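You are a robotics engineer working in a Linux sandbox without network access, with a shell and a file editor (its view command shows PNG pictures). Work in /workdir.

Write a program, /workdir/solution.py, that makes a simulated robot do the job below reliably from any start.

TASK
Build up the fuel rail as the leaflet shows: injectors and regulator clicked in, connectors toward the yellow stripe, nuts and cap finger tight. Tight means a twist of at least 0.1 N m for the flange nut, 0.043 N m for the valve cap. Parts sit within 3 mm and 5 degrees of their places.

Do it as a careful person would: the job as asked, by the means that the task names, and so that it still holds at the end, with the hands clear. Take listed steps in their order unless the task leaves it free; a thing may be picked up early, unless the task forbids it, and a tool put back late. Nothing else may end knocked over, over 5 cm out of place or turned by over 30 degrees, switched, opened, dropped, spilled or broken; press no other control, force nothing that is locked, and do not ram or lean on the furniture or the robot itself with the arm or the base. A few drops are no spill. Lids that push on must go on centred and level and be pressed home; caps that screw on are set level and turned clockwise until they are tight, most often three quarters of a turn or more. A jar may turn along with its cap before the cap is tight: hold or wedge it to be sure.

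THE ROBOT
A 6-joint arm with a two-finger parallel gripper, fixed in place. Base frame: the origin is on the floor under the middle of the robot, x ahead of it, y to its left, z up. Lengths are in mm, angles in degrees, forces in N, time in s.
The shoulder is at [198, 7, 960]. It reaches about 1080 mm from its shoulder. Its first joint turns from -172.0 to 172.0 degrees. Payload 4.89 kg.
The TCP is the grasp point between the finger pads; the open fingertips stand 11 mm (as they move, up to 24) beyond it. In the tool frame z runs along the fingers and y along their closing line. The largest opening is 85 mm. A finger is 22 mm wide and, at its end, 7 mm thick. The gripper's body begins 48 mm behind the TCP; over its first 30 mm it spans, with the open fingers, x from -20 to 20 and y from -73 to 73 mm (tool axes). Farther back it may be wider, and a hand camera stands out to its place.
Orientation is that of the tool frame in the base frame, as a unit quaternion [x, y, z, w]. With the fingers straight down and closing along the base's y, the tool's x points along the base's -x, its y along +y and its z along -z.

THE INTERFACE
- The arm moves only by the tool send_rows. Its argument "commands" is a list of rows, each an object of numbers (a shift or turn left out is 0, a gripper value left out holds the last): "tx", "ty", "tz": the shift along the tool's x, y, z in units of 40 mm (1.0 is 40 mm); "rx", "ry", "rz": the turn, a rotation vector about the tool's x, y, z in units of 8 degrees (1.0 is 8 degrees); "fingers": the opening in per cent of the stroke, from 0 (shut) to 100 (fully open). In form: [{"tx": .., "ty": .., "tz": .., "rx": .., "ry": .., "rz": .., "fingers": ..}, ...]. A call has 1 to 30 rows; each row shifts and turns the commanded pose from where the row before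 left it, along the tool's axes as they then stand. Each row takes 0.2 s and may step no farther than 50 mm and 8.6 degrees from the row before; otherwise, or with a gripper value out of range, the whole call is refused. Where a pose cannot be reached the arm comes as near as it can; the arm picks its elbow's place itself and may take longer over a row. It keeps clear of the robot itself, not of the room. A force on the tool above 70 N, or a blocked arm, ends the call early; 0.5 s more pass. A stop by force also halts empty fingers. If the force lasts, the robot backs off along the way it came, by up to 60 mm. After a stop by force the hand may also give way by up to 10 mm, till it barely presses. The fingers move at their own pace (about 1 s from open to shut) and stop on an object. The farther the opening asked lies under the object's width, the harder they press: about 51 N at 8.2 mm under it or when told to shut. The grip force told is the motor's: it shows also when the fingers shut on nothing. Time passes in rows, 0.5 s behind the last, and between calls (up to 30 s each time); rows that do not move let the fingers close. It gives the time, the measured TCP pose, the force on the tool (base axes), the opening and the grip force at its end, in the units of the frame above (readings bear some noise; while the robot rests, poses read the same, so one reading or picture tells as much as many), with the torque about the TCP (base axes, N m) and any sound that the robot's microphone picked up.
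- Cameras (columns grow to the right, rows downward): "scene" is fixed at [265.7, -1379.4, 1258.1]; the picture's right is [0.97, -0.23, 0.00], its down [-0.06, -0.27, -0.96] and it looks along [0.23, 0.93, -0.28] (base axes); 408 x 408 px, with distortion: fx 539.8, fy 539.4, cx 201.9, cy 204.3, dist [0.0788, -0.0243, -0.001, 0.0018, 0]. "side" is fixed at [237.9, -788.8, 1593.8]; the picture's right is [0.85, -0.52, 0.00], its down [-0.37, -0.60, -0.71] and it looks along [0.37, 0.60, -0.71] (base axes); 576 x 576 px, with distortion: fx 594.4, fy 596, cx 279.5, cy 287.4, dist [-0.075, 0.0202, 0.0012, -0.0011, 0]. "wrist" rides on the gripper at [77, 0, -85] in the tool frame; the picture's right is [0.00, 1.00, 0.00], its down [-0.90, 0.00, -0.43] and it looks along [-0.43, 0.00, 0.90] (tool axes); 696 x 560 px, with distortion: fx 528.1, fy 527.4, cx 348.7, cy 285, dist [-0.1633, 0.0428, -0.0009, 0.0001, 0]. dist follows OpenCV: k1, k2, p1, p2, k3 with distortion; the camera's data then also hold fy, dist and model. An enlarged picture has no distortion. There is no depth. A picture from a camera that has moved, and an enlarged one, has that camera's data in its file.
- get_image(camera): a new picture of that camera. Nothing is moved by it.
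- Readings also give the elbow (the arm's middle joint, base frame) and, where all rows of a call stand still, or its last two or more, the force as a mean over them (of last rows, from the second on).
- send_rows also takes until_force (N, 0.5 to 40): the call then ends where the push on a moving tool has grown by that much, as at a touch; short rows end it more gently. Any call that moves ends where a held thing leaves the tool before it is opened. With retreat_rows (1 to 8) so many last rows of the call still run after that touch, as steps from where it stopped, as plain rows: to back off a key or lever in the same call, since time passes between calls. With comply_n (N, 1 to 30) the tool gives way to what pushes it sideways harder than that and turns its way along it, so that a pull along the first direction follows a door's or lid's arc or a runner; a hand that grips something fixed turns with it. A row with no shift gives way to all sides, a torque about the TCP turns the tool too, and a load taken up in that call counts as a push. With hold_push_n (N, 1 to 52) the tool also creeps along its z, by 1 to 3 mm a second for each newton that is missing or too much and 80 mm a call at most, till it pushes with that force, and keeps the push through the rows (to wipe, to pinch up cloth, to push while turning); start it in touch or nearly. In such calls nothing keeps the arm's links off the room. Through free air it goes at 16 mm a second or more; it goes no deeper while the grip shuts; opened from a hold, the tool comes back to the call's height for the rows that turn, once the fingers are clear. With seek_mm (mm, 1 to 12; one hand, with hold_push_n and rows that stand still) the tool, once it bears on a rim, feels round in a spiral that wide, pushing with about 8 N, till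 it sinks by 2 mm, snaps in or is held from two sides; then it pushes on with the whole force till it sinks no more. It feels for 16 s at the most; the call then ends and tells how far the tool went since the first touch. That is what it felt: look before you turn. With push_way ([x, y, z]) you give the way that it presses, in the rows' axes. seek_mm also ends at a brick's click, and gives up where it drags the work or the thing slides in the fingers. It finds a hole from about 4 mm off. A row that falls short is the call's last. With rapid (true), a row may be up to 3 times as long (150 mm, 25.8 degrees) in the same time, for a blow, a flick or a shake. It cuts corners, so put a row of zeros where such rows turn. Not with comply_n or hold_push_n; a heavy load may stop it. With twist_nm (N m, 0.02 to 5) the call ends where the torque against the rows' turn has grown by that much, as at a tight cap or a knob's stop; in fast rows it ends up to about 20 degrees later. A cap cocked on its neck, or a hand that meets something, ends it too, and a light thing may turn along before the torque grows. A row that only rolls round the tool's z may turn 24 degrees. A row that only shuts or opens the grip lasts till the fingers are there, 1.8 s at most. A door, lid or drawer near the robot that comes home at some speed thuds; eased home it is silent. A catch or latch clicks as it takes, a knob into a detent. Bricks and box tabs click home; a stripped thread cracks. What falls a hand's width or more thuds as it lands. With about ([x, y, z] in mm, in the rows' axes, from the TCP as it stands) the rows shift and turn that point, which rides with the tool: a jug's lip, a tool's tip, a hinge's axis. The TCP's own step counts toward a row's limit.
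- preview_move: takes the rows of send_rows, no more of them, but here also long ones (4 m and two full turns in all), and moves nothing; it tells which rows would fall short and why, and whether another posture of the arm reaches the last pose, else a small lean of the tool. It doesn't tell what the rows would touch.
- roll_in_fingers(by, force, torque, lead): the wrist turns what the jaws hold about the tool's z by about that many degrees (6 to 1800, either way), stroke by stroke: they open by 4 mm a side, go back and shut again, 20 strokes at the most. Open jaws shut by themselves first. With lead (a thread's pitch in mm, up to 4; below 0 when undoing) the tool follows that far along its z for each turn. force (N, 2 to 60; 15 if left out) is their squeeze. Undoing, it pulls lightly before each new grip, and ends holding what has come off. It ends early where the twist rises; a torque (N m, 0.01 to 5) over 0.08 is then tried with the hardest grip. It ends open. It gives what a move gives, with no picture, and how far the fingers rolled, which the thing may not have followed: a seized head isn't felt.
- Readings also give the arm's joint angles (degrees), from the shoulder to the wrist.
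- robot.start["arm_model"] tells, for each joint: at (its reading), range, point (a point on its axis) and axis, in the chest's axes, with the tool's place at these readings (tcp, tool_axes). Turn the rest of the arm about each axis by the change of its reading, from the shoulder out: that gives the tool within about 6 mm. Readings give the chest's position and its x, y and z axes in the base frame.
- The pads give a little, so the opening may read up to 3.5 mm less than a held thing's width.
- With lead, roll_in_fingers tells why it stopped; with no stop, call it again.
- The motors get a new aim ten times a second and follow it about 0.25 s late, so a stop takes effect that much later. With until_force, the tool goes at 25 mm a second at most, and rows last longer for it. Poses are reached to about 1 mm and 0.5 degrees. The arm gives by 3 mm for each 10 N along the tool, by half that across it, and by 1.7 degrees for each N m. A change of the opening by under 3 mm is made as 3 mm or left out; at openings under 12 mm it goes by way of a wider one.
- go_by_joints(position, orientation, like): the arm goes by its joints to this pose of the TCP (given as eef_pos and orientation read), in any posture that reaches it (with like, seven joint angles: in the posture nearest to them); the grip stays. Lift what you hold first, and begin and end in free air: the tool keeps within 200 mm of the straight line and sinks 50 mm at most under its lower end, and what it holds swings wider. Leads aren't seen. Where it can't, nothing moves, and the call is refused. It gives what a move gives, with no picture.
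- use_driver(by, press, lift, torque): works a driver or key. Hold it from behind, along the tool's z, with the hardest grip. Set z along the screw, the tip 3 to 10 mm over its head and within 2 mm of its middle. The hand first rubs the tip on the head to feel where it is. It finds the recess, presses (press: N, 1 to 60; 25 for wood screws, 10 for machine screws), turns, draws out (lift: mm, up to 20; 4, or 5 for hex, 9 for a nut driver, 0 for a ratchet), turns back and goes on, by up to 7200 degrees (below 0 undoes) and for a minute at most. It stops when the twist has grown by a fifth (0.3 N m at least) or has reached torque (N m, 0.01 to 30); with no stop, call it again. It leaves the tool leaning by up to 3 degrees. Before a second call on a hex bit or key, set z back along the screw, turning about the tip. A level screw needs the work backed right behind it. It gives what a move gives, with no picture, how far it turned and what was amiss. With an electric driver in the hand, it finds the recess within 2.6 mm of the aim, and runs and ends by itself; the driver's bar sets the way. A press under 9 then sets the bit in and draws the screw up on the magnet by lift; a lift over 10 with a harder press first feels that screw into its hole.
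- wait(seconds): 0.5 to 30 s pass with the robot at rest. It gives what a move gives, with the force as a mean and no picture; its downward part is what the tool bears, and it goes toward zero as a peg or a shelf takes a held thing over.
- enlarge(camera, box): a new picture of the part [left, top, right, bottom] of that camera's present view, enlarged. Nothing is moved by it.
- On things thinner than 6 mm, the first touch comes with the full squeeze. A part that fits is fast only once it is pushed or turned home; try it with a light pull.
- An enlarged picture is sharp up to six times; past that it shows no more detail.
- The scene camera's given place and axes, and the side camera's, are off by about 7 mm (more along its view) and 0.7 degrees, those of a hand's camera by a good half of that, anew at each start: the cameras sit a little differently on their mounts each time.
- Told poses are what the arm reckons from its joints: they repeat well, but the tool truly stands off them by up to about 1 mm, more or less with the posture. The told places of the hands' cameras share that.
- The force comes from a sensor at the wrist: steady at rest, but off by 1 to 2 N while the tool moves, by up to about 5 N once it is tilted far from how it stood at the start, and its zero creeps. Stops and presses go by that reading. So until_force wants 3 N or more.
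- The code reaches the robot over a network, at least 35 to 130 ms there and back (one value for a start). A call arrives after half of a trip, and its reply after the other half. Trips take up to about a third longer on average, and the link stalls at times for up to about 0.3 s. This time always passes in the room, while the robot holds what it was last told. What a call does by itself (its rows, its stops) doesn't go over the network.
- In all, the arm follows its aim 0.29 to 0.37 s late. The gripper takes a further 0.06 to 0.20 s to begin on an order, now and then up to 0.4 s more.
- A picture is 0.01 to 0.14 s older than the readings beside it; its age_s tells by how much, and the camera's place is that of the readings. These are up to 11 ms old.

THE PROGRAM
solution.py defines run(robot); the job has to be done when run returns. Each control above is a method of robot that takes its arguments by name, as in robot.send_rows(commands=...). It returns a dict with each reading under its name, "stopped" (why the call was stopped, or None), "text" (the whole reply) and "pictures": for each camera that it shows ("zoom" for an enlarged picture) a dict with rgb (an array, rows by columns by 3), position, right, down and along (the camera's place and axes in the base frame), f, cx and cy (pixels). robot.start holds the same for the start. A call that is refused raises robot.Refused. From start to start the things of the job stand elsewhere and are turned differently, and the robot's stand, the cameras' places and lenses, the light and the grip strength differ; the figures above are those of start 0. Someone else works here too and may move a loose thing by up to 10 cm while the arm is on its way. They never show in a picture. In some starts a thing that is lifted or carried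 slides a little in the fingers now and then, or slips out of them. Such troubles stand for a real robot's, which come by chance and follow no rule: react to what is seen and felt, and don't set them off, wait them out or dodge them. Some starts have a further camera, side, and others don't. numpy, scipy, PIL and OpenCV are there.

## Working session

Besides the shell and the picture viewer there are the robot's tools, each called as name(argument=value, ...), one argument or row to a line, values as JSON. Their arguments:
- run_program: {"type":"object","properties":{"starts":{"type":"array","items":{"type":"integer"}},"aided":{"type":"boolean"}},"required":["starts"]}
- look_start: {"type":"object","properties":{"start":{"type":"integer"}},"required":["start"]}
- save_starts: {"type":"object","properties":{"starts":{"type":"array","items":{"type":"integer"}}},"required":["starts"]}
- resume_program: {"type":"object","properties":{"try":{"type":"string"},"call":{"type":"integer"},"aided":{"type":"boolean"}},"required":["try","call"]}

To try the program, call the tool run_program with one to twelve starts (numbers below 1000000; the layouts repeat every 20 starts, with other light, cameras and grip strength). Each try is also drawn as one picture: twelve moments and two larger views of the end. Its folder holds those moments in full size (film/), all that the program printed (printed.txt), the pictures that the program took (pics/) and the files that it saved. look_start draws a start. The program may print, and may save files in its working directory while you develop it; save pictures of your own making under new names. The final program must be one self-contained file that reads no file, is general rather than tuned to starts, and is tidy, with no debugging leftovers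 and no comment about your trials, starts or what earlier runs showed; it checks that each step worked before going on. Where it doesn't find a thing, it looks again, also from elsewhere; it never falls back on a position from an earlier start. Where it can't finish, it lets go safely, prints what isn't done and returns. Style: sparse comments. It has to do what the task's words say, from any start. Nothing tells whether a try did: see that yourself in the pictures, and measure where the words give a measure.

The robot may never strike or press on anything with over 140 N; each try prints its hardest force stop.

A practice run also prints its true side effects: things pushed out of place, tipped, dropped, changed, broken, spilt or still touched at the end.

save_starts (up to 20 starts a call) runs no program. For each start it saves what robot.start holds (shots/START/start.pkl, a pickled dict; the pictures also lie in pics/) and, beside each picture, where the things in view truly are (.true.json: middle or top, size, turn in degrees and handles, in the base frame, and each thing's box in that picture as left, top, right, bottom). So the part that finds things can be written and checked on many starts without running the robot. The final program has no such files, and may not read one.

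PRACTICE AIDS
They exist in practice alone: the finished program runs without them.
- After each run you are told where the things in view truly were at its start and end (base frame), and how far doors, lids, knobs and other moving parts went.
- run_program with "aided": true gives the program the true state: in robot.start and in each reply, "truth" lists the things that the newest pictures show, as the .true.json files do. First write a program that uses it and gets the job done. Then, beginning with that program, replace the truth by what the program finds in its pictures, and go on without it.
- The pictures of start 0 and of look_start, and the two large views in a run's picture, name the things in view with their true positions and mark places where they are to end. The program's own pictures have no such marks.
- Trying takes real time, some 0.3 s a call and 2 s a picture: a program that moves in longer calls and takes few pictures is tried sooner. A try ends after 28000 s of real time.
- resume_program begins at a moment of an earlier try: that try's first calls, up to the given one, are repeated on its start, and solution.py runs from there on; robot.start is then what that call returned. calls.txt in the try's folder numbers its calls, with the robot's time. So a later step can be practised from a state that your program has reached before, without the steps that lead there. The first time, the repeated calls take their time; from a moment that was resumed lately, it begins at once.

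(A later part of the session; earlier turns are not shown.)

```bash
cd /workdir && cat src/e_vision.py src/f_find.py
```

```text
# ---------------------------------------------------------------- pictures

def ramp(value, low, high):
    return np.clip((value - low) / (high - low), 0, 1)


def shades(rgb):
    """Brightness, warmth and greenness; the last two hardly depend on the light's strength."""
    red, green, blue = np.moveaxis(np.log(np.asarray(rgb, np.float32) + 8), -1, 0)
    return np.stack([(red + green + blue) / 3, (red + green) / 2 - blue, green - red])


def bench_shade(rgb):
    """The shade of the bench top: that of most of the bright, warm pixels."""
    light, warmth, _ = shade = shades(cv2.blur(rgb, (3, 3)))
    return np.median(shade[:, (warmth > 0.3) & (light >= np.percentile(light[warmth > 0.3], 60))], axis=1)


def lighting(rgb, bench):
    """The shade that the bench has around each pixel, in this picture's light and exposure."""
    off = shades(cv2.resize(rgb, None, fx=1 / 8, fy=1 / 8, interpolation=cv2.INTER_AREA)) - bench[:, None, None]
    wood = (np.abs(off[1] + 0.17 * off[0]) < 0.1) & (np.abs(off[2]) < 0.1) & (off[0] > -0.75)
    sums = cv2.GaussianBlur(np.dstack([*(off * wood), wood]), (0, 0), 9)
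    return np.moveaxis(cv2.resize(bench + sums[..., :3] / (sums[..., 3:] + 0.02), rgb.shape[1::-1]), -1, 0)


def tints_of(rgb, bench):
    """For each stuff, how much each pixel looks like it."""
    light, warmth, greenness = shades(rgb) - lighting(rgb, bench)
    green = ramp(greenness, 0.25, 0.6) * ramp(warmth + greenness / 2, -0.6, -0.3)
    blue = ramp(-warmth, 0.65, 1.0) * (1 - green)
    grey = ramp(-warmth, 0.08, 0.33) * (1 - green) * (1 - blue)
    brass = ramp(greenness + 0.4 * warmth - 0.08 * light, 0.025, 0.08) * ramp(warmth, -0.25, -0.08) * (1 - green)
    wood = (1 - green) * (1 - blue) * (1 - grey) * (1 - brass)
    tints = {NOTHING: wood, STEEL: grey, GREEN: green, BLUE: blue, BRASS: brass, BLACK: -light / 0.9,
             WHITE: (light - 2 * np.maximum(warmth, -0.5) / 3) / 0.5, YELLOW: ramp(warmth, 0.05, 0.6) * (1 - green)}
    return {stuff: tint.astype(np.float32) for stuff, tint in tints.items()}


class View:
    """A picture with its lens, the told place of its camera and the place of the tool."""

    def __init__(self, picture, bench, offset, tool, gap):
        self.rgb = cv2.GaussianBlur(np.asarray(picture['rgb'], np.float32), (0, 0), 0.8)
        self.told = pointing(picture['along'], picture['right'], picture['position'])
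        self.camera, self.tool, self.gap = self.told @ offset, tool, gap
        hand = hand_shape(round(gap)).solids
        self.hand = hand.only(hand.balls[:, 2] > -80).at(tool)
        self.focal = np.array([picture['f'], picture.get('fy', picture['f'])])
        self.centre = np.array([picture['cx'], picture['cy']])
        self.dist = np.array(picture.get('dist', np.zeros(5)), float)
        self.size = np.array(self.rgb.shape[1::-1])
        self.tints = tints_of(self.rgb, bench)

    @property
    def eye(self):
        return self.camera[:3, 3]

    def project(self, points, camera=None):
        camera = self.camera if camera is None else camera
        local = (points - camera[:3, 3]) @ camera[:3, :3]
        flat = np.clip(local[..., :2] / np.maximum(local[..., 2:], 1e-3), -1.2, 1.2)
        k1, k2, p1, p2, k3 = self.dist
        x, y = flat[..., 0], flat[..., 1]
        r2 = x * x + y * y
        gain = 1 + r2 * (k1 + r2 * (k2 + r2 * k3))
        bent = np.stack([x * gain + 2 * p1 * x * y + p2 * (r2 + 2 * x * x),
                         y * gain + 2 * p2 * x * y + p1 * (r2 + 2 * y * y)], -1)
        return bent * self.focal + self.centre

    def rays(self, pixels):
        matrix = np.array([[self.focal[0], 0, self.centre[0]], [0, self.focal[1], self.centre[1]], [0, 0, 1]])
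        flat = cv2.undistortPoints(np.array(pixels, float).reshape(-1, 1, 2), matrix, self.dist).reshape(np.shape(pixels))
        return unit(flat @ self.camera[:3, :2].T + self.camera[:3, 2])

    def on_level(self, pixel, z):
        ray = self.rays(pixel)
        return self.eye + ray * (z - self.eye[2]) / min(ray[2], -0.05)

    def shows(self, pixels, border=2):
        return np.all((pixels >= border) & (pixels <= self.size - 1 - border), axis=-1)


def sample(image, pixels):
    return cv2.remap(image, pixels.astype(np.float32), None, cv2.INTER_LINEAR, borderMode=cv2.BORDER_REPLICATE)


@dataclass
class Match:
    """Edge points of a shape, and the lines in a picture on which they were found."""
    view: View
    points: np.ndarray
    normals: np.ndarray
    offsets: np.ndarray
    weights: np.ndarray
    scale: float
    sought: float

    def misses(self, pose, camera=None):
        pixels = self.view.project(carry(pose, self.points), camera)
        return ((pixels * self.normals).sum(1) - self.offsets) / self.scale


def match_edges(view, shape, pose, others, reach):
    """Seeks the shape's visible edges in a picture, up to reach (mm) from where the pose puts them."""
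    scale = view.focal[0] / max(norm(carry(pose, shape.solids.balls[:, :3].mean(0)) - view.eye), 50)
    rows = shape.edges(carry(inverse(pose), view.eye), max(0.7, 5 / scale))
    rows = rows[view.shows(view.project(carry(pose, rows[:, :3])), 4)]
    points, tangents = carry(pose, rows[:, :3]), rows[:, 3:6] @ pose[:3, :3].T
    distance, rays = np.linalg.norm(points - view.eye, axis=1), unit(points - view.eye)
    across = unit(np.cross(rays, tangents))
    solids = Solids.join([shape.solids.at(pose), others])
    sides = [solids.cast(view.eye, unit(points + way * 0.6 * across - view.eye)) for way in (-1, 1)]
    hidden = solids.cast(view.eye, rays)[0] < distance - 0.5 - 2 * rows[:, 6]
    keep = ~hidden & (np.abs((rays * tangents).sum(1)) < 0.95)
    if keep.sum() < 5:
        return Match(view, np.zeros((0, 3)), np.zeros((0, 2)), np.zeros(0), np.zeros(0), scale, 0.0)
    rows, points, tangents, across = rows[keep], points[keep], tangents[keep], across[keep]
    before, after = sides[0][1][keep], sides[1][1][keep]

    pixels = view.project(points)
    along = unit(view.project(points + 0.1 * tangents) - pixels)
    normals = along[:, ::-1] * [1, -1]
    normals *= np.sign(((view.project(points + 0.1 * across) - pixels) * normals).sum(1))[:, None]
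    span = max(2.0, reach * scale)
    steps = np.arange(-int(span) - 4, int(span) + 5)
    grid = pixels[:, None] + steps[:, None] * normals[:, None]
    colours = np.sqrt(sum(sample(view.rgb, grid + k * along[:, None]) for k in (-1.5, 0, 1.5)) / 3 + 10)
    slope = np.linalg.norm(np.gradient(colours, axis=1), axis=2)
    slope[~view.shows(grid)] = 0

    known = ((before > STEEL) | (after > STEEL)) & (before != after)
    fall, apart = np.zeros_like(slope), int(np.clip(0.5 * scale, 2, 4))
    for stuff in (set(before) | set(after)) - {NOTHING}:
        tint = sample(view.tints[stuff], grid)
        sign = ((before == stuff).astype(float) - (after == stuff)) * np.where(known & (stuff == STEEL), 0, 1)
        fall += sign[:, None] * (np.roll(tint, apart, 1) - np.roll(tint, -apart, 1))
    gate = np.clip(np.where(known, 0.12, np.where(before == after, 1, 0.6))[:, None] + 1.5 * fall, 0.01, 1)
    peak = (slope >= np.roll(slope, 1, 1)) & (slope > np.roll(slope, -1, 1)) & (np.abs(steps) <= span)
    strength = peak * gate * slope / (slope + 0.5)
    best = np.argmax(strength * np.exp(-(steps / span) ** 2), 1).clip(1, len(steps) - 2)
    i = np.arange(len(best))
    left, top, right = slope[i, best - 1], slope[i, best], slope[i, best + 1]
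    found = steps[best] + np.clip(0.5 * (left - right) / np.minimum(left - 2 * top + right, -1e-6), -1, 1)
    worth = np.where(known, 1.0, 0.5)
    weights = worth * np.clip(2.5 * (strength[i, best] - 0.1), 0, 1)
    return Match(view, rows[:, :3], normals, (pixels * normals).sum(1) + found, weights, scale, worth.sum())


def least_squares(misses, weights, spread, tolerance, start):
    """Robust Gauss-Newton for parameters that are expected near zero, within their spread."""
    x = start.copy()
    for _ in range(4):
        r = misses(x)
        jacobian = np.column_stack([(misses(x + 1e-3 * e) - r) / 1e-3 for e in np.eye(len(x))])
        w = weights / (1 + (r / tolerance) ** 2) ** 2 / (3 * tolerance) ** 2
        x -= np.linalg.solve(jacobian.T @ (w[:, None] * jacobian) + np.diag(1 / spread ** 2),
                             jacobian.T @ (w * r) + x / spread ** 2)
    return x


def refine(shape, pose, views, others, reaches, spread):
    """Fits a shape to its edges in some pictures; gives the pose, and its agreement with them."""
    def posed(x):
        return pose @ shift(shape.middle) @ nudge(x) @ shift(-shape.middle)

    x, spread = np.zeros(6), np.array(spread, float)
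    for reach in reaches:
        matches = [match_edges(view, shape, posed(x), others(view), reach) for view in views]
        weights = np.concatenate([m.weights for m in matches])
        if weights.sum() < 5:
            return pose, 0.0, 0.0
        tolerance = max(reach / 3, 0.12, 0.4 / max(m.scale for m in matches))
        x = least_squares(lambda x: np.concatenate([m.misses(posed(x)) for m in matches]), weights, spread, tolerance, x)
    return posed(x), *agreement(matches, posed(x))


def agreement(matches, pose):
    """The share of the edge points that were found in their places, and their number."""
    good = sum(m.weights[np.abs(m.misses(pose)) < max(0.3, 0.7 / m.scale)].sum() for m in matches)
    sought = max(sum(m.sought for m in matches), 20)
    return good / sought, sought


def overlap(thing, view, screens):
    """How much of its coloured patch the picture and the model of a thing have in common."""
    corners = view.project(thing.solids.corners.reshape(-1, 3))
    pixels = np.stack(np.meshgrid(*np.linspace(corners.min(0), corners.max(0), 50).T), -1).reshape(-1, 2)
    rays = view.rays(pixels)
    depth, stuff = thing.solids.cast(view.eye, rays)
    shown = view.shows(pixels) & (depth < screens.cast(view.eye, rays)[0])
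    expected, seen = stuff == thing.kind.mark, sample(view.tints[thing.kind.mark], pixels[None])[0] > 0.5
    return np.sum(shown & expected & seen) / max(np.sum(shown & (expected | seen)), 1)


def outline(view, solids, grow=0.0):
    """The mask of the pixels that the bodies cover, grown by some mm."""
    mask = np.zeros(view.size[::-1], np.uint8)
    for corners, middle in zip(solids.corners, solids.balls[:, :3]):
        corners = np.vstack([corners, (corners + np.roll(corners, 1, 0)) / 2])
        if ((corners - view.eye) @ view.camera[:3, 2]).min() > 10:
            hull = cv2.convexHull(view.project(corners).round().astype(np.int32))
            cv2.fillConvexPoly(mask, hull, 1)
            cv2.polylines(mask, [hull], True, 1, 1 + int(2 * grow * view.focal[0] / norm(middle - view.eye)))
    return mask > 0


class Evidence:
    """For each stuff and pixel of a picture, how much it speaks for that stuff where no known thing accounts for it."""

    def __init__(self, view, screens, known):
        tints, light = view.tints, -0.9 * view.tints[BLACK]
        dark = np.maximum(ramp(-light, 0.45, 0.85) * tints[STEEL], ramp(-light, 1, 1.4)) * (1 - tints[GREEN]) * (1 - tints[BLUE])
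        looks = {**tints, BLACK: dark, STEEL: tints[STEEL] * (1 - dark * 0.7), WHITE: tints[STEEL] * ramp(light, 0, 0.2)}
        maps = np.stack([looks[stuff] - 0.4 for stuff in sorted(looks)])
        for alike in ([STEEL, BLACK, WHITE], [BRASS, YELLOW], [GREEN], [BLUE]):
            taken = outline(view, known.only(np.isin(known.stuff, alike)), 1.5)
            maps[alike] = np.where(taken, np.minimum(maps[alike], -0.01), maps[alike])
        self.view, self.maps = view, np.pad(maps * ~outline(view, screens, 1), ((0, 0), (1, 1), (1, 1)))

    def patches(self, kind, level):
        """The middles of the patches of colour that may belong to this kind."""
        view = self.view
        mask = (self.maps[kind.mark, 1:-1, 1:-1] > 0).astype(np.uint8)
        scale = view.focal[0] / norm(view.on_level(view.size / 2, level) - view.eye)
        kernel = cv2.getStructuringElement(cv2.MORPH_ELLIPSE, (int(2 * scale) * 2 + 1,) * 2)
        mask = cv2.morphologyEx(mask, cv2.MORPH_CLOSE, kernel)
        if kind.mark == WHITE:
            mask = cv2.morphologyEx(mask, cv2.MORPH_OPEN, kernel, iterations=4)
        _, labels, stats, middles = cv2.connectedComponentsWithStats(mask)
        deep = self.maps[YELLOW, 1:-1, 1:-1] > -0.1 if kind.mark == BRASS else mask
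        for count, core, pixel in zip(stats[1:, 4], np.bincount(labels.ravel(), deep.ravel())[1:], middles[1:]):
            size = ((view.on_level(pixel, level) - view.eye) @ view.camera[:3, 2] / view.focal[0]) ** 2
            if kind.area[0] < count * size < kind.area[1] and core * size > kind.area[0] / 3:
                yield pixel

    def likeness(self, shape, axes, origins):
        """For many poses, how well the colours agree, how much of the shape is in sight, and how much could be."""
        skin = probes(shape)
        points = skin[:, :3] @ axes.transpose(0, 2, 1) + origins[:, None]
        facing = np.maximum(((skin[:, 3:6] @ axes.transpose(0, 2, 1)) * unit(self.view.eye - points)).sum(-1), 0)
        pixels = np.clip(self.view.project(points).round().astype(int) + 1, 0, self.view.size + 1)
        votes = self.maps[skin[:, 6].astype(int), pixels[..., 1], pixels[..., 0]]
        return (votes * facing) @ skin[:, 7], ((votes != 0) * facing) @ skin[:, 7], facing @ skin[:, 7]


@lru_cache(None)
def probes(shape):
    """A few skin points of each stuff, weighted so that small coloured patches count."""
    rows = []
    for stuff in np.unique(shape.skin[:, 6]):
        skin = shape.skin[shape.skin[:, 6] == stuff]
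        share = skin[:, 7].sum() / shape.skin[:, 7].sum()
        count = int(30 + share * max(220, skin[:, 7].sum() / 120))
        picked = np.random.default_rng(0).choice(len(skin), count, p=skin[:, 7] / skin[:, 7].sum())
        rows.append(np.c_[skin[picked, :7], np.full(count, skin[:, 7].sum() / count / share ** 0.3)])
    return np.vstack(rows)


def best_poses(kind, evidence, axes, origins, count):
    """The few distinct poses that agree best with the colours, each slid and turned on the bench to agree better."""
    def score(axes, origins):
        return sum(e.likeness(kind.shape, axes, origins)[0] for e in evidence)

    middle, picked = kind.shape.middle, []
    scores = np.concatenate([score(axes[i:i + 300], origins[i:i + 300]) for i in range(0, len(axes), 300)])
    for i in np.argsort(-scores)[:200]:
        pose = frame(axes[i], origins[i])
        if len(picked) < count and all(apart(kind, pose, other)[1] > 50 for other in picked):
            picked.append(pose)
    for pose in picked:
        for size, (move, turn) in product((1, 0.5, 0.2), ((X, 0), (Y, 0), (0 * X, 12))):
            steps = size * np.array([0, *np.linspace(-1, 1, 12)])[:, None]
            axes = Rotation.from_rotvec(steps * turn * Z, degrees=True).as_matrix() @ pose[:3, :3]
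            way = spin(Z, bearing(pose[:3, 0] if pose[2, 2] > 0.99 or kind in (RAIL, LEAFLET) else pose[:3, 2]))[:3, :3] @ move
            origins = carry(pose, middle) + steps * way * 0.3 * kind.shape.radius - axes @ middle
            best = np.argmax(score(axes, origins))
            pose = frame(axes[best], origins[best])
        yield pose


def apart(kind, a, b):
    """How far two poses of a kind lie apart, in mm and degrees, its symmetry aside."""
    distance = norm(carry(a, kind.shape.middle) - carry(b, kind.shape.middle))
    roll = abs(wrap(bearing(a[:3, :3].T @ b[:3, 0]), kind.period)) if kind.period else 0
    return distance, max(angle_between(a[:3, 2], b[:3, 2]), roll)


def foot(kind, pose):
    return carry(pose, kind.shape.points)[:, 2].min()


def attitude(pose):
    """How far a pose is tipped from upright, and rolled about its own axis."""
    return angle_between(pose[:3, 2], Z), 180 - bearing(pose[2])


def slid(kind, pose, view, level):
    """The pose, moved along the line of sight until the thing's foot is at this level."""
    sight = carry(pose, kind.shape.middle) - view.eye
    return shift(sight * (level - foot(kind, pose)) / sight[2]) @ pose


def turned_like(kind, pose, other):
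    """Of the poses in which the thing looks the same, the one nearest to another."""
    roll = bearing(pose[:3, :3].T @ other[:3, 0])
    return pose @ spin(Z, kind.period * round(roll / kind.period) if kind.period else roll)


class Scene:
    """What is known of the bench and the things on it."""

    def __init__(self):
        self.level = BENCH
        self.things = []
        self.fences = []

    def first(self, kind):
        return next((thing for thing in self.things if thing.kind is kind), None)

    def loose(self, kind):
        return [thing for thing in self.things if thing.kind is kind and not thing.fitted]

    def lacks(self, kind):
        return sum(thing.kind is kind for thing in self.things) < NEEDED.get(kind, 1)

    def solids(self, without=None):
        return Solids.join([thing.solids for thing in self.things if thing is not without])

    def top(self):
        return slab((-3000, 3000), (-3000, 3000), (-100, 0), shift(self.level * Z))

    def hindrances(self, without=None):
        return Solids.join([self.solids(without), *self.fences])

    def obstacles(self, without=None):
        return Solids.join([self.top(), self.hindrances(without)])

    def screens(self, without=None):
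        """For a picture, the bodies that may hide a thing in it."""
        solids = self.solids(without)
        return lambda view: Solids.join([solids, view.hand])

    def evidence(self, view, without=None):
        leaflet = [thing.solids for thing in self.things if thing.kind is LEAFLET]
        return Evidence(view, Solids.join([view.hand, *leaflet]), self.solids(without))

    def inland(self, pose):
        """How far inside the edges of the bench's clear part a pose lies."""
        manifold = self.first(MANIFOLD)
        if manifold is None:
            return np.inf
        x, y, _ = carry(inverse(manifold.pose), pose[:3, 3])
        return min(WORK_SIDE - abs(x), y - WORK_FRONT, WORK_BACK - y)

    def on_bench(self, point):
        return self.inland(shift(point)) > -35

    def grounded(self, kind, pose):
        """Where a thing comes to rest that is let go just above the bench."""
        return shift(np.clip(self.level - foot(kind, pose), -12, 0) * Z) @ pose

    def floor(self, kind, view, pixel):
        """The height of what a thing seen at this pixel rests on."""
        if kind is RAIL or not kind.rests:
            return self.level
        under = Solids.join([self.top(), *(thing.solids for thing in self.things if not thing.kind.rests)])
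        under = under.only(under.balls[:, 2] < self.level + 50)
        ray = view.rays(pixel)
        return max(self.level, view.eye[2] + ray[2] * min(under.cast(view.eye, ray[None])[0][0], 3000) - 12)

    def settle(self, kind, pose, views, without=None, rough=3.0, spread=None):
        """The thing at the pose near this one that fits the pictures."""
        reaches, screens = [r for r in (12, 6, 3, 2, 1.3, 0.8) if r <= rough] + [0.5], self.screens(without)
        spread = spread or ((4, 4, 4, 8, 8, 8) if kind.rests else (20, 20, 0.7, 0.01, 0.01, 10))
        thing = Thing(kind, *refine(kind.shape, pose, views, screens, reaches, spread))
        thing.seen_from = norm(thing.middle - views[0].eye)
        if kind is INJECTOR:
            thing.colours = overlap(thing, views[0], screens(views[0]))
        return thing

    def polish(self, thing, view, without=None):
        """The best fit among those that start turned from this one."""
        kind = thing.kind
        for _ in range(3):
            starts = [thing.pose @ variant for variant in kind.variants]
            if kind is RAIL:
                starts = [slid(kind, pose, view, self.level) for pose in starts]
            best = max((self.settle(kind, pose, [view], without) for pose in starts), key=lambda t: t.merit)
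            if best.merit < 1.1 * thing.merit:
                return max(best, thing, key=lambda t: t.merit)
            thing = best
        return thing

    def rest(self, thing, view):
        """Makes good what a single picture leaves open: the thing's distance, and a slight tilt or roll."""
        kind, (tilt, roll) = thing.kind, attitude(thing.pose)
        axes, low = thing.pose, foot(kind, thing.pose) < self.level + 3
        if min(tilt, 180 - tilt) < (8 if kind is RAIL else 5):
            axes = pointing(Z if tilt < 90 else -Z, thing.pose[:3, 0])
        for rest in kind.rests:
            off = wrap(rest[1] - roll, kind.period) if kind.period else 0
            if low and rest[0] % 180 and abs(tilt - rest[0]) < 3 and abs(off) < 10:
                axes = spin(Z, bearing(thing.pose[:3, 2])) @ spin(Y, rest[0]) @ spin(Z, roll + off)
        thing.pose = frame(axes[:3, :3], thing.middle) @ shift(-kind.shape.middle)
        if low:
            thing.pose = slid(kind, thing.pose, view, self.level)
        return thing

    def guesses(self, kind, evidence, pixel):
        """For each way in which it may rest, the likeliest poses of a thing seen at this pixel."""
        view = evidence.view
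        ray, floor = view.rays(pixel), self.floor(kind, view, pixel)
        offsets, corners = np.array(list(product(*kind.leeway, [0]))), kind.shape.solids.corners.reshape(-1, 3)
        for axes in kind.turns:
            anchors = axes @ np.array(kind.anchor, float)
            heights = floor + anchors[:, 2] - (axes[:, 2] @ corners.T).min(1)
            origins = view.eye + np.outer((heights - view.eye[2]) / ray[2], ray) - anchors
            origins = (origins[:, None] + offsets @ axes.transpose(0, 2, 1)).reshape(-1, 3)
            yield from best_poses(kind, [evidence], np.repeat(axes, len(offsets), 0), origins, 2)

    def spot(self, kind, view, without=None, near=None, within=130.0):
        """The things of this kind that a picture shows, besides the known ones, the clearest first."""
        evidence, found, large = self.evidence(view, without), [], kind.shape.radius > 50
        for pixel in evidence.patches(kind, self.level + 15):
            point = view.on_level(pixel, self.level + 15)
            if self.on_bench(point) and (near is None or norm((point - near)[:2]) < within):
                thing = max((self.settle(kind, pose, [view], without, 6 if large else 3)
                             for pose in self.guesses(kind, evidence, pixel)), key=lambda t: t.merit)
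                if kind.rests:
                    thing = self.polish(thing, view, without)
                votes, seen, whole = np.ravel(evidence.likeness(kind.shape, thing.pose[None, :3, :3], thing.pose[None, :3, 3]))
                thing.quality *= ramp(votes / max(seen, 1), -0.1, 0.15) * ramp(seen / whole, 0.3, 0.7)
                found.append(thing)
        return sorted(found, key=lambda thing: -thing.quality)

    def gone(self, thing, view):
        """Whether a picture shows that a loose thing is not where it was."""
        if thing.fitted or not thing.kind.rests:
            return False
        evidence = self.evidence(view, thing)
        votes, seen, whole = np.ravel(evidence.likeness(thing.kind.shape, thing.pose[None, :3, :3], thing.pose[None, :3, 3]))
        hidden = self.solids(thing).cast(view.eye, unit(thing.middle - view.eye)[None])[0][0] < norm(thing.middle - view.eye)
        return seen > 0.7 * whole and votes < -0.25 * seen and not hidden

    def find_leaflet(self, views):
        manifold = self.first(MANIFOLD).pose
        evidence = [self.evidence(view) for view in views]
        poses = np.array([manifold @ shift([x, y, 0]) @ spin(Z, yaw) for x, y, yaw in
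                          product(range(-240, 241, 40), range(140, 321, 20), range(-24, 25, 8))])
        pose = next(best_poses(LEAFLET, evidence, poses[:, :3, :3], poses[:, :3, 3], 1))
        return self.settle(LEAFLET, pose, views, rough=12)


def slab(xs, ys, zs, place):
    s = Shape(1000)
    s.box(xs, ys, zs, NOTHING, place)
    return s.bodies[0]


def calibrate(views, pose):
    """The manifold's pose and the camera's offset from its told place, from the manifold and the finger pads."""
    outlines, pads, nothing = manifold_shape(fine=False), pads_shape(views[0].gap), Solids.join([])
    x, spread = np.zeros(12), np.array([5, 5, 5, 0.6, 0.6, 0.6, 30, 30, 30, 0.01, 0.01, 10])
    for reach in (12, 8, 5, 3, 2, 1.2, 0.7, 0.5):
        for view in views:
            view.camera = view.told @ nudge(x[:6])
        shape = MANIFOLD.shape if reach < 2.5 else outlines
        matches = [match_edges(view, shape, pose @ nudge(x[6:]), view.hand, reach) for view in views]
        fingers = [match_edges(view, pads, view.tool, nothing, min(reach, 5)) for view in views]

        def misses(x):
            offset, manifold = nudge(x[:6]), pose @ nudge(x[6:])
            return np.concatenate([m.misses(manifold, m.view.told @ offset) for m in matches]
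                                  + [m.misses(m.view.tool, m.view.told @ offset) for m in fingers])

        weights = np.concatenate([m.weights for m in matches] + [6 * m.weights for m in fingers])
        x = least_squares(misses, weights, spread, max(0.2, reach / 3), x)
    for view in views:
        view.camera = view.told @ nudge(x[:6])
    return Thing(MANIFOLD, pose @ nudge(x[6:]), *agreement(matches, pose @ nudge(x[6:]))), nudge(x[:6])
```

```bash
cd /workdir && cat src/d_kin.py src/g_arm.py src/h_plan.py
```

```text
# ---------------------------------------------------------------- the arm

class Kinematics:
    """The six joints, in the posture with the elbow up and the wrist bent down."""

    def __init__(self, start):
        model = start['arm_model']
        point, axis = np.array(model['point']), np.array(model['axis'])
        self.limits = np.delete(np.array(model['range'], float), 2, axis=0)
        self.limits[2] += 16, -10  # the elbow is neither stretched nor folded
        self.base = np.array(start['chest position']) + point[0]
        flat = point - np.outer(point @ axis[1], axis[1])
        self.upper, self.fore = norm(flat[3] - flat[2]), norm(flat[4] - flat[3])
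        self.hand = float((model['tcp'] - point[5]) @ axis[6])
        self.wrist = float((point[4] - model['tcp']) @ axis[5])
        self.aside = float((model['tcp'] - point[0] - self.hand * axis[6]) @ axis[1])

    def chain(self, joints):
        """The tool's pose, the elbow, the wrist's first joint and that joint's axis."""
        pan, lift, bend, nod, swing, roll = np.radians(joints)
        out, side = heading(joints[0]), heading(joints[0] + 90)
        elbow = self.base + self.upper * (np.sin(lift) * out + np.cos(lift) * Z)
        wrist = elbow + self.fore * (np.sin(lift + bend) * out + np.cos(lift + bend) * Z)
        pitch = lift + bend - nod
        link = np.cos(pitch) * out - np.sin(pitch) * Z
        z = -(np.sin(pitch) * out + np.cos(pitch) * Z) * np.sin(swing) + side * np.cos(swing)
        x = -link * np.cos(roll) - np.cross(z, link) * np.sin(roll)
        origin = wrist + self.aside * side + self.wrist * link + self.hand * z
        return frame(np.column_stack([x, np.cross(z, x), z]), origin), elbow, wrist, side

    def pose(self, joints):
        return self.chain(joints)[0]

    def solve(self, pose):
        """The joint angles that come nearest to a pose."""
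        x, z = pose[:3, 0], pose[:3, 2]
        centre = pose[:3, 3] - self.hand * z - self.base
        pan = bearing(centre) - np.degrees(np.arcsin(self.aside / max(norm(centre[:2]), self.aside)))
        out, side = heading(pan), heading(pan + 90)
        swing = np.arccos(np.clip(z @ side, -1, 1))
        pitch = np.arctan2(-z @ out, -z[2])
        link = np.cos(pitch) * out - np.sin(pitch) * Z
        wrist = centre - self.wrist * link
        r, h = wrist @ out, wrist[2]
        cosine = np.clip((r * r + h * h - self.upper ** 2 - self.fore ** 2) / (2 * self.upper * self.fore), -1, 1)
        bend = np.arccos(cosine)
        lift = np.arctan2(r, h) - np.arctan2(self.fore * np.sin(bend), self.upper + self.fore * cosine)
        roll = np.arctan2(-x @ np.cross(z, link), -x @ link)
        return np.r_[pan, np.degrees([lift, bend, lift + bend - pitch, swing, roll])]

    def reaches(self, pose, spare=4.0):
        """Whether a pose is in easy reach, with some degrees to spare at each joint."""
        joints, centre = self.solve(pose), pose[:3, 3] - self.hand * pose[:3, 2] - self.base
        return (norm(centre[:2]) > 2 * self.aside and abs(joints[4] - 90) < 65
                and np.all(joints > self.limits[:, 0] + spare) and np.all(joints < self.limits[:, 1] - spare))

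    def links(self, joints):
        """Points along the middle of the forearm and the wrist."""
        pose, elbow, wrist, side = self.chain(joints)
        second = wrist + self.aside * side
        third = pose[:3, 3] - self.hand * pose[:3, 2]
        rods = [(elbow, wrist, 10), (wrist - 15 * side, second, 5), (second - 15 * unit(third - second), third, 4),
                (third - 15 * pose[:3, 2], third + 40 * pose[:3, 2], 3)]
        return np.vstack([np.linspace(*rod) for rod in rods])


# ---------------------------------------------------------------- moves

ROW, ROW_UNITS = ('tx', 'ty', 'tz', 'rx', 'ry', 'rz'), np.array([40, 40, 40, 8, 8, 8])
GIVE = 0.3  # mm for each newton along the tool


class Arm:
    """Sends the moves and keeps the last readings."""

    def __init__(self, robot):
        self.robot, self.clicks = robot, 0
        self.tare = 0.0  # the upward force that is read when nothing is touched
        self.read(robot.start)

    def read(self, reply, aim=None):
        self.pose = frame(Rotation.from_quat(reply['orientation']).as_matrix(), reply['eef_pos'])
        self.gap, self.squeeze, self.force = reply['finger_gap'], reply['grasp_force'], np.array(reply['force'])
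        self.stopped, self.text = reply.get('stopped'), reply.get('text', '')
        self.clicks += sum(line.count('snap') + line.count('click') for line in self.text.splitlines() if line.startswith('heard'))
        there = aim is not None and not self.stopped and np.all(np.abs(difference(aim, self.pose)) < [2, 2, 2, 1, 1, 1])
        self.aim = aim if there else self.pose
        return there

    def follow(self, poses, rest=1, **options):
        """Goes through the poses, with a row for each; tells whether it got to their end."""
        poses = poses + poses[-1:] * rest
        for first in range(0, len(poses), 30):
            part = poses[first:first + 30]
            rows = [dict(zip(ROW, (difference(a, b) / ROW_UNITS).tolist())) for a, b in zip([self.aim] + part, part)]
            if not self.read(self.robot.send_rows(commands=rows, **options), part[-1]):
                return False
        return True

    def slide(self, pose, step=20.0, **options):
        return self.follow(straight(self.aim, pose, step), **options)

    def creep(self, pose):
        """Goes slowly, which leaves no error across the way but a steady one; the next move makes that good."""
        if self.slide(pose, 4):
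            self.aim = frame(self.aim[:3, :3], self.pose[:3, 3])

    def grip(self, gap):
        if abs(gap - self.gap) > 1.5:
            self.read(self.robot.send_rows(commands=[{'fingers': float(np.clip(100 * gap / OPEN, 0, 100))}]), self.aim)

    def wait(self):
        self.read(self.robot.wait(seconds=1.0), self.aim)

    def push(self, force, rows=8, **options):
        """Pushes straight down for a while."""
        way = (-self.pose[2, :3]).tolist()
        self.read(self.robot.send_rows(commands=[{}] * rows, hold_push_n=force, push_way=way, **options))

    def ease(self):
        """Takes the push off without moving."""
        for _ in range(3):
            if self.force[2] > self.tare + 3:
                self.aim = self.pose
                self.slide(shift(GIVE * (self.force[2] - self.tare) * Z) @ self.pose)

    def roll(self, angle, pitch, torque):
        """Turns a screw stroke by stroke; tells how far the fingers rolled."""
        reply = self.robot.roll_in_fingers(by=angle, force=20, torque=torque, lead=pitch if angle > 0 else -pitch)
        self.read(reply)
        return abs(reply['fingers rolled'])
# ---------------------------------------------------------------- planning

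STAND_OFF, LIFT, HOVER = 70.0, 40.0, 14.0


@dataclass
class Grasp:
    """The tool's pose in a part's frame."""
    tool: np.ndarray
    width: float
    cost: float


def grasps(centre, width, closings, leans, depth, cost=0.0, place=np.eye(4)):
    """Grasps around a point: the closing line turned about z, the fingers leaned about the closing line."""
    spots = [(0, d) for d in (11, 8, 5.5, 3.5) if d <= depth] + [(-6, 5), (6, 5), (-8, 3), (8, 3), (-4, 1), (4, 1)]
    angles = [(closing - 90, 180 + lean) for closing, lean in product(closings, leans)]
    return [Grasp(frame(axes, centre + axes @ [aside, 0, deep - fingertip(width)]), width,
                  cost + 0.15 * (depth - deep) + 0.1 * abs(aside))
            for axes in place[:3, :3] @ Rotation.from_euler('ZY', angles, degrees=True).as_matrix() for aside, deep in spots]


def end_grasps(length, depth, cost):
    """Grasps from end to end."""
    return grasps((0, 0, length / 2), length, (0, 180), ROUND, depth, cost, spin(Y, 90))


LEANS = range(-150, 151, 15)
GRASPS = {
    INJECTOR: (grasps((0, 0, 38), 19, (90, 270), LEANS, 11)
               + grasps((7.2, 0, 41), 33.4, (0, 180), LEANS, 11, 0.2)
               + grasps((7.2, 0, 41), 34.1, (-9, 9, 171, 189), LEANS, 11, 0.6)
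               + grasps((0, 0, 62), 13.5, ROUND, LEANS, 8, 2)
               + grasps((0, 0, 20), 21, ROUND, LEANS, 8, 3)
               + grasps((0, 0, 5), 14.1, ROUND, range(45, 151, 15), 5.5, 4)
               + end_grasps(68, 8, 4)),
    RAIL: [grasp for x in (0, -15, 15) for grasp in grasps((x, 0, 25), 22, (90, 270), range(-45, 46, 15), 11, abs(x) / 5)],
    REGULATOR: grasps((0, 0, 25), 37, ROUND, LEANS, 11) + end_grasps(50, 8, 3),
    NUT: (grasps((0, 0, 6), 13, range(30, 360, 60), ROUND, 3.5)
          + grasps((0, 0, 7), 15, range(0, 360, 60), ROUND, 3.5, 1.5)
          + grasps((0, 0, 3), 17.7, range(0, 360, 30), ROUND, 5.5, 2.5)
          + end_grasps(10.3, 5.5, 1)),
    CAP: grasps((0, 0, 9), 15.7, ROUND, ROUND, 5.5) + end_grasps(16, 5.5, 1),
}


@dataclass
class Seat:
    """A place for a part in the frame of its host, and how far the part slides in to get there."""
    host: Thing
    place: np.ndarray
    entry: float = 0.0
    final: bool = False

    @property
    def pose(self):
        return self.host.pose @ self.place


@dataclass
class Transfer:
    thing: Thing
    grasp: Grasp
    opening: float
    seat: Seat
    release: float


def lean_of(pose):
    return np.degrees(np.arccos(np.clip(-pose[..., 2, 2], -1, 1)))


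class Planner:
    """Finds grasps, ways and viewpoints at which the robot has room."""

    def __init__(self, start, scene):
        self.kinematics, self.scene = Kinematics(start), scene
        self.stand = slab((-120, 120), (-120, 120), (-1000, 60), shift(self.kinematics.base))

    def room(self, pose, points, obstacles, far=15.0, forearm=70.0):
        """The least gap left by the arm, and by these points of the tool's frame."""
        points, links = carry(pose, points), self.kinematics.links(self.kinematics.solve(pose))
        return min(obstacles.clearance(points, 0, far), obstacles.clearance(links, 60, far), self.stand.clearance(points, 0, far),
                   np.linalg.norm(points[::12, None] - links[:10], axis=2).min() - forearm)

    def travel(self, a, b):
        if not self.kinematics.reaches(b):
            return np.inf
        return norm((self.kinematics.solve(b) - self.kinematics.solve(a)) * [2, 2, 1, 1, 1, 0.5])

    def joint_line(self, a, b):
        """Poses, each a row apart, on the way on which all joints move evenly."""
        ends, count = (self.kinematics.solve(a), self.kinematics.solve(b)), 1
        while True:
            poses = [self.kinematics.pose(joints) for joints in np.linspace(*ends, count + 1)]
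            steps = np.array([difference(p, q) for p, q in zip(poses, poses[1:])])
            excess = np.max(np.linalg.norm(steps.reshape(-1, 2, 3), axis=2) / [42, 7.5])
            if excess <= 1:
                return poses[1:]
            count = int(np.ceil(count * excess))

    def raised(self, pose, height):
        """The pose at this height, drawn in toward the robot as far as it takes to be in reach."""
        inward = unit((self.kinematics.base - pose[:3, 3]) * [1, 1, 0])
        poses = (shift(max(height - pose[2, 3], 0) * Z + d * inward) @ pose for d in (0, 30, 70, 130, 200, -60, -120))
        return next((p for p in poses if self.kinematics.reaches(p)), pose)

    def upright(self, pose, tucked):
        """The pose with the fingers straight down, where the wrist has room to roll; if asked, with the arm drawn in."""
        joints = self.kinematics.solve(pose)
        lift, bend = (5, 100) if tucked else joints[1:3]
        return self.kinematics.pose([joints[0], lift, bend, lift + bend, 90, joints[5]])

    def route(self, start, goal, points, obstacles, loaded):
        """A low, free way for the hand; with a load, one that stays over the bench if there is any."""
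        def room(pose):
            return self.room(pose, points, obstacles, forearm=50)

        def free(poses):
            between = (p for a, b in zip([start] + poses, poses) for p in straight(a, b, 22, 8))
            return all(room(p) >= min(14, *(gap - 1 + norm((p - end)[:3, 3]) / 6 for end, gap in ends)) for p in between)

        ends, floor = [(end, room(end)) for end in (start, goal)], min(start[2, 3], goal[2, 3])
        corners = (start, goal), (start @ shift(-80 * Z), goal @ shift(-80 * Z))
        for guarded, detour, corner, rise in product((True, False) if loaded else (False,), (None, 'upright', 'tucked'),
                                                     corners, (0, 40, 80, 130, 180, 250, 330, 420)):
            first, last = (self.raised(pose, floor + rise) for pose in corner)
            middle = [self.raised(self.upright(pose, detour == 'tucked'), floor + rise) for pose in (first, last) if detour]
            stops = [start, first, *middle, last, goal]
            if all(self.kinematics.reaches(stop, -3) for stop in stops[1:]):
                poses = [p for a, b in zip(stops, stops[1:]) if norm(difference(a, b)) > 0.01 for p in self.joint_line(a, b)]
                if guarded and min(map(self.scene.inland, poses), default=70) < min(70, *map(self.scene.inland, (start, goal))) - 10:
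                    continue
                if free(poses):
                    return poses
        raise Trouble('there is no free way for the arm')

    def viewpoints(self, start, point, distance, yaws=range(0, 360, 30), unlike=(), without=None):
        """Poses from which the camera has a point in the middle of its picture, the handiest first."""
        options = []
        for tilt, side, yaw in product((1, 15, 30, 45), range(0, 360, 30), yaws):
            way = np.cos(np.radians(tilt)) * Z + np.sin(np.radians(tilt)) * heading(side)
            pose = pointing(-way, heading(yaw), point + distance * way) @ inverse(MOUNT)
            if (tilt > 1 or side == 0) and all(angle_between(way, eye - point) > 25 for eye in unlike):
                options.append((tilt + lean_of(pose) / 2 + self.travel(start, pose) / 4, pose))
        obstacles, screens = self.scene.obstacles(), self.scene.solids(without)
        for cost, pose in sorted(options, key=lambda option: option[0]):
            eye = (pose @ MOUNT)[:3, 3]
            if (cost < np.inf and screens.cast(eye, unit(point - eye)[None])[0][0] > distance - 40
                    and self.room(pose, hand_shape(round(OPEN)).points, obstacles, 25) >= 25):
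                yield pose

    def opening(self, kind, pose, grasp, rise, obstacles, margin):
        """How far the fingers can open around a part at this pose; None if it cannot be taken or left there."""
        def clear(gap, poses, solids, least):
            points = hand_shape(round(gap)).points
            return all(self.kinematics.reaches(p, 2) and self.room(p, points, solids, least + 1) > least for p in poses)

        tool = pose @ grasp.tool
        own = kind.shape.solids.at(pose)
        if own.clearance(carry(tool, hand_shape(round(grasp.width + 2)).points), 0, 1) < 0:
            return None
        if not clear(grasp.width, [shift(h * Z) @ tool for h in np.linspace(0, rise, 4)], obstacles, margin):
            return None
        way = [tool @ shift(-d * Z) for d in (0, 8, 18, 30, 48, STAND_OFF)]
        for gap in grasp.width + np.array([14, 9, 5]):
            if clear(gap, way, obstacles, margin) and clear(gap, way, Solids.join([own, self.scene.top()]), 1.2):
                return gap
        return None

    def landings(self, start, kind, grasp, seats, obstacles):
        """The seats at which a part held like this can be left, the nearest first, each with the opening for that."""
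        ways = [(self.travel(start, seat.pose @ grasp.tool), seat) for seat in seats]
        for _, seat in sorted((way for way in ways if way[0] < np.inf), key=lambda way: way[0]):
            release = self.opening(kind, seat.pose, grasp, seat.entry + LIFT, obstacles, 1.0)
            if release:
                yield seat, release

    def transfers(self, start, thing, seats, steepest, margin):
        """The ways to bring a thing to a seat, the handiest first, with the tool leaning there by no more than steepest."""
        options, grasps = [], GRASPS[thing.kind]
        tools = np.array([grasp.tool for grasp in grasps])
        here, there = thing.pose @ tools, seats[0].pose @ tools
        leans, askew = (lean_of(here), lean_of(there)), np.abs(here[:, 2, 1])
        costs = (leans[0] / 35) ** 2 + (leans[1] / 45) ** 2 + 4 * askew
        for grasp in thing.tried:
            costs += 2 * (np.abs(tools - grasp.tool)[:, :3, :3].max((1, 2)) < 0.35)
        for i in np.flatnonzero((leans[0] < 70) & (leans[1] <= steepest) & (askew < 0.6)):
            hand = hand_shape(round(grasps[i].width)).points
            if all((hand @ tool[2, :3]).min() + tool[2, 3] > self.scene.level + 1.2 for tool in (here[i], there[i])):
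                options.append((grasps[i].cost + costs[i] + self.travel(start, here[i]) / 400, grasps[i]))
        obstacles = self.scene.hindrances(thing)
        for cost, grasp in sorted(options, key=lambda option: option[0]):
            opening = cost < np.inf and self.opening(thing.kind, thing.pose, grasp, LIFT, obstacles, margin)
            for landing in self.landings(thing.pose @ grasp.tool, thing.kind, grasp, seats, obstacles) if opening else ():
                yield Transfer(thing, grasp, opening, *landing)
```

```bash
cd /workdir && cat src/i_sight.py
```

```text
# ---------------------------------------------------------------- getting about and looking

WANTED = (LARGE_BLOCK, SMALL_BLOCK, RAIL, REGULATOR, INJECTOR, CAP, NUT)
# Points around the manifold to look at, each with the camera's distance.
STATIONS = ((380, 30, 540), (0, 30, 540), (-380, 30, 540),
            *((x, y, 400) for y in (-100, 170) for x in (-450, -150, 150, 450)[::1 if y < 0 else -1]))


class Worker:
    """The arm with its camera, and what it knows of the bench."""

    def __init__(self, robot):
        self.robot, self.arm, self.scene = robot, Arm(robot), Scene()
        self.planner = Planner(robot.start, self.scene)
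        self.lens = View(robot.start['pictures']['wrist'], np.zeros(3), np.eye(4), self.arm.pose, OPEN)
        self.bench, self.offset = None, np.eye(4)
        self.held, self.hold, self.missed = None, None, None
        self.eyes = {station: [] for station in STATIONS}

    def go(self, pose):
        for _ in range(3):
            points = hand_shape(round(self.arm.gap)).points
            if self.held:
                points = np.vstack([points, carry(self.hold, self.held.kind.shape.points)])
            poses = self.planner.route(self.arm.aim, pose, points, self.scene.obstacles(self.held), self.held is not None)
            if not poses or self.arm.follow(poses):
                return
            self.check_hold()
        raise Trouble('the arm does not get where it should')

    def reach(self, pose):
        try:
            self.go(pose)
            return True
        except Trouble:
            return False

    def check_hold(self):
        if self.held and self.arm.stopped:
            self.arm.wait()
        if self.held and self.arm.gap < 6:
            thing, self.held = self.held, None
            self.lose(thing, self.arm.pose[:3, 3], 'is not in the fingers')

    def lose(self, thing, point, words):
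        self.scene.things.remove(thing)
        self.missed = point
        raise Trouble(f'the {thing.kind.name} {words}')

    def look(self, points=None):
        """A picture of the hand camera, enlarged around some points if they are given."""
        if points is None:
            picture = self.robot.get_image(camera='wrist')['pictures']['wrist']
        else:
            camera = self.arm.pose @ inverse(self.lens.tool) @ self.lens.told @ self.offset
            pixels, size = self.lens.project(points, camera), self.lens.size
            low, high = np.clip(pixels.min(0), 0, size), np.clip(pixels.max(0), 0, size)
            half = size * np.clip(np.max((high - low) / size), 1 / 6, 1) / 2
            middle = np.clip((low + high) / 2, half, size - half)
            box = np.r_[middle - half, middle + half].round().astype(int).tolist()
            picture = self.robot.enlarge(camera='wrist', box=box)['pictures']['zoom']
        if self.bench is None:
            self.bench = bench_shade(picture['rgb'])
        return View(picture, self.bench, self.offset, self.arm.pose, self.arm.gap)

    def look_at(self, point, radius):
        return self.look(ball(point, radius))

    def face(self, point, distance, **wishes):
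        """Takes the camera to where it sees a point; tells whether it could."""
        return any(map(self.reach, islice(self.planner.viewpoints(self.arm.aim, point, distance, **wishes), 3)))

    def find_manifold(self):
        """Finds the manifold from high up, and learns from it how the camera sits on the hand."""
        scene, base = self.scene, self.planner.kinematics.base
        scene.fences = [slab((-3000, 3000), (-3000, 3000), (0, min(300, self.arm.pose[2, 3] - BENCH - 40)), shift(BENCH * Z))]
        pictures = self.robot.start['pictures']
        fixed = pictures.get('side', pictures['scene'])
        aim = np.array(fixed['position']) + np.array(fixed['along']) * (BENCH - fixed['position'][2]) / fixed['along'][2]
        for reach, turn in product((480, 700), (0, -35, 35, -70, 70, -105, 105)):
            side = bearing(aim - base) + turn
            if not self.face(base * [1, 1, 0] + reach * heading(side) + BENCH * Z, 600, yaws=[side + 90]):
                continue
            self.bench = None
            found = scene.spot(MANIFOLD, self.look())
            if found and found[0].quality > 0.2:
                pose, views = found[0].pose, []
                for x, yaw in ((0, 90), (-150, 0), (150, -90)):
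                    if self.face(carry(pose, [x, 0, 30]), 470, yaws=[bearing(pose[:3, 3] - base) + yaw]):
                        views.append(self.look())
                        if len(views) == 1:
                            pose = (scene.spot(MANIFOLD, views[0]) + found)[0].pose
                manifold, offset = calibrate(views, pose) if len(views) > 1 else (found[0], self.offset)
                if manifold.quality > 0.5:
                    self.offset, scene.level = offset, manifold.pose[2, 3]
                    scene.things.append(manifold)
                    return views
        raise Trouble('the manifold is not to be seen')

    def survey(self):
        """Learns where everything is."""
        scene, views = self.scene, self.find_manifold()
        manifold = scene.first(MANIFOLD).pose
        leaflet = scene.find_leaflet(views)
        scene.things.append(leaflet)
        for station in STATIONS[:3]:
            self.visit(station)
        scene.fences = [slab((-1500, 1500), (WORK_BACK + 30, 1500), (0, 330), manifold),
                        slab((-235, 235), (-10, 190), (0, 305), leaflet.pose @ spin(X, -27.5))]
        self.search(WANTED, stations=STATIONS[3:])

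    def visit(self, station):
        """Looks at a stretch of the bench, each time from another side."""
        scene, manifold, eyes = self.scene, self.scene.first(MANIFOLD).pose, self.eyes.get(station, [])
        if self.face(carry(manifold, [*station[:2], 0]), station[2], unlike=eyes[-3:],
                     yaws=bearing(manifold[:3, 0]) + np.arange(0, 360, 90)):
            eyes.append((self.arm.pose @ MOUNT)[:3, 3])
            self.scan()
        rail = scene.first(RAIL)
        if rail and not rail.fitted and rail.seen_from > 450 and self.face(rail.middle, 420, without=rail):
            scene.things.remove(rail)
            self.scan()

    def search(self, kinds, near=None, stations=STATIONS):
        """Looks over the bench, first around a point, until all things of these kinds are known."""
        if near is not None:
            spot = carry(inverse(self.scene.first(MANIFOLD).pose), near)[:2]
            stations = [(*spot, 420), *sorted(stations, key=lambda station: norm(station[:2] - spot))]
        self.missed = None
        for station in stations:
            if any(self.scene.lacks(kind) for kind in kinds):
                self.visit(station)

    def scan(self):
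        """Forgets the loose things that are gone from their places in view, and takes note of new ones."""
        scene, view = self.scene, self.look()
        scene.things = [thing for thing in scene.things if not scene.gone(thing, view)]
        for kind in WANTED:
            for pixel in scene.evidence(view).patches(kind, scene.level + 15) if scene.lacks(kind) else ():
                point = view.on_level(pixel, scene.level + 15)
                if scene.lacks(kind) and scene.on_bench(point) and view.shows(pixel, 20):
                    close = view if kind is RAIL else self.look_at(point, kind.shape.radius + 15)
                    for thing in scene.spot(kind, close, near=point, within=kind.shape.radius + 5)[:1]:
                        if thing.quality > kind.sure:
                            scene.things.append(scene.rest(thing, close))

    def locate(self, thing):
        """Measures a thing anew from where the camera is."""
        scene, kind = self.scene, thing.kind
        view = self.look_at(thing.middle, kind.shape.radius + 12)
        found = [scene.settle(kind, thing.pose, [view], thing, rough) for rough in (2, 6)]
        if not (thing.seat and max(t.quality * t.colours ** 3 for t in found) > 0.45):
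            found += scene.spot(kind, view, thing, thing.middle, kind.shape.radius + 10)
        found = [t for t in found if t.quality > 0.35]
        if not found:
            self.lose(thing, thing.middle, 'is not where it was')
        best = scene.rest(max(found, key=lambda t: t.merit), view)
        if apart(kind, best.pose, thing.pose)[0] > 6:
            thing.seat = None
        thing.pose, thing.seen_from = turned_like(kind, best.pose, thing.pose), best.seen_from
```

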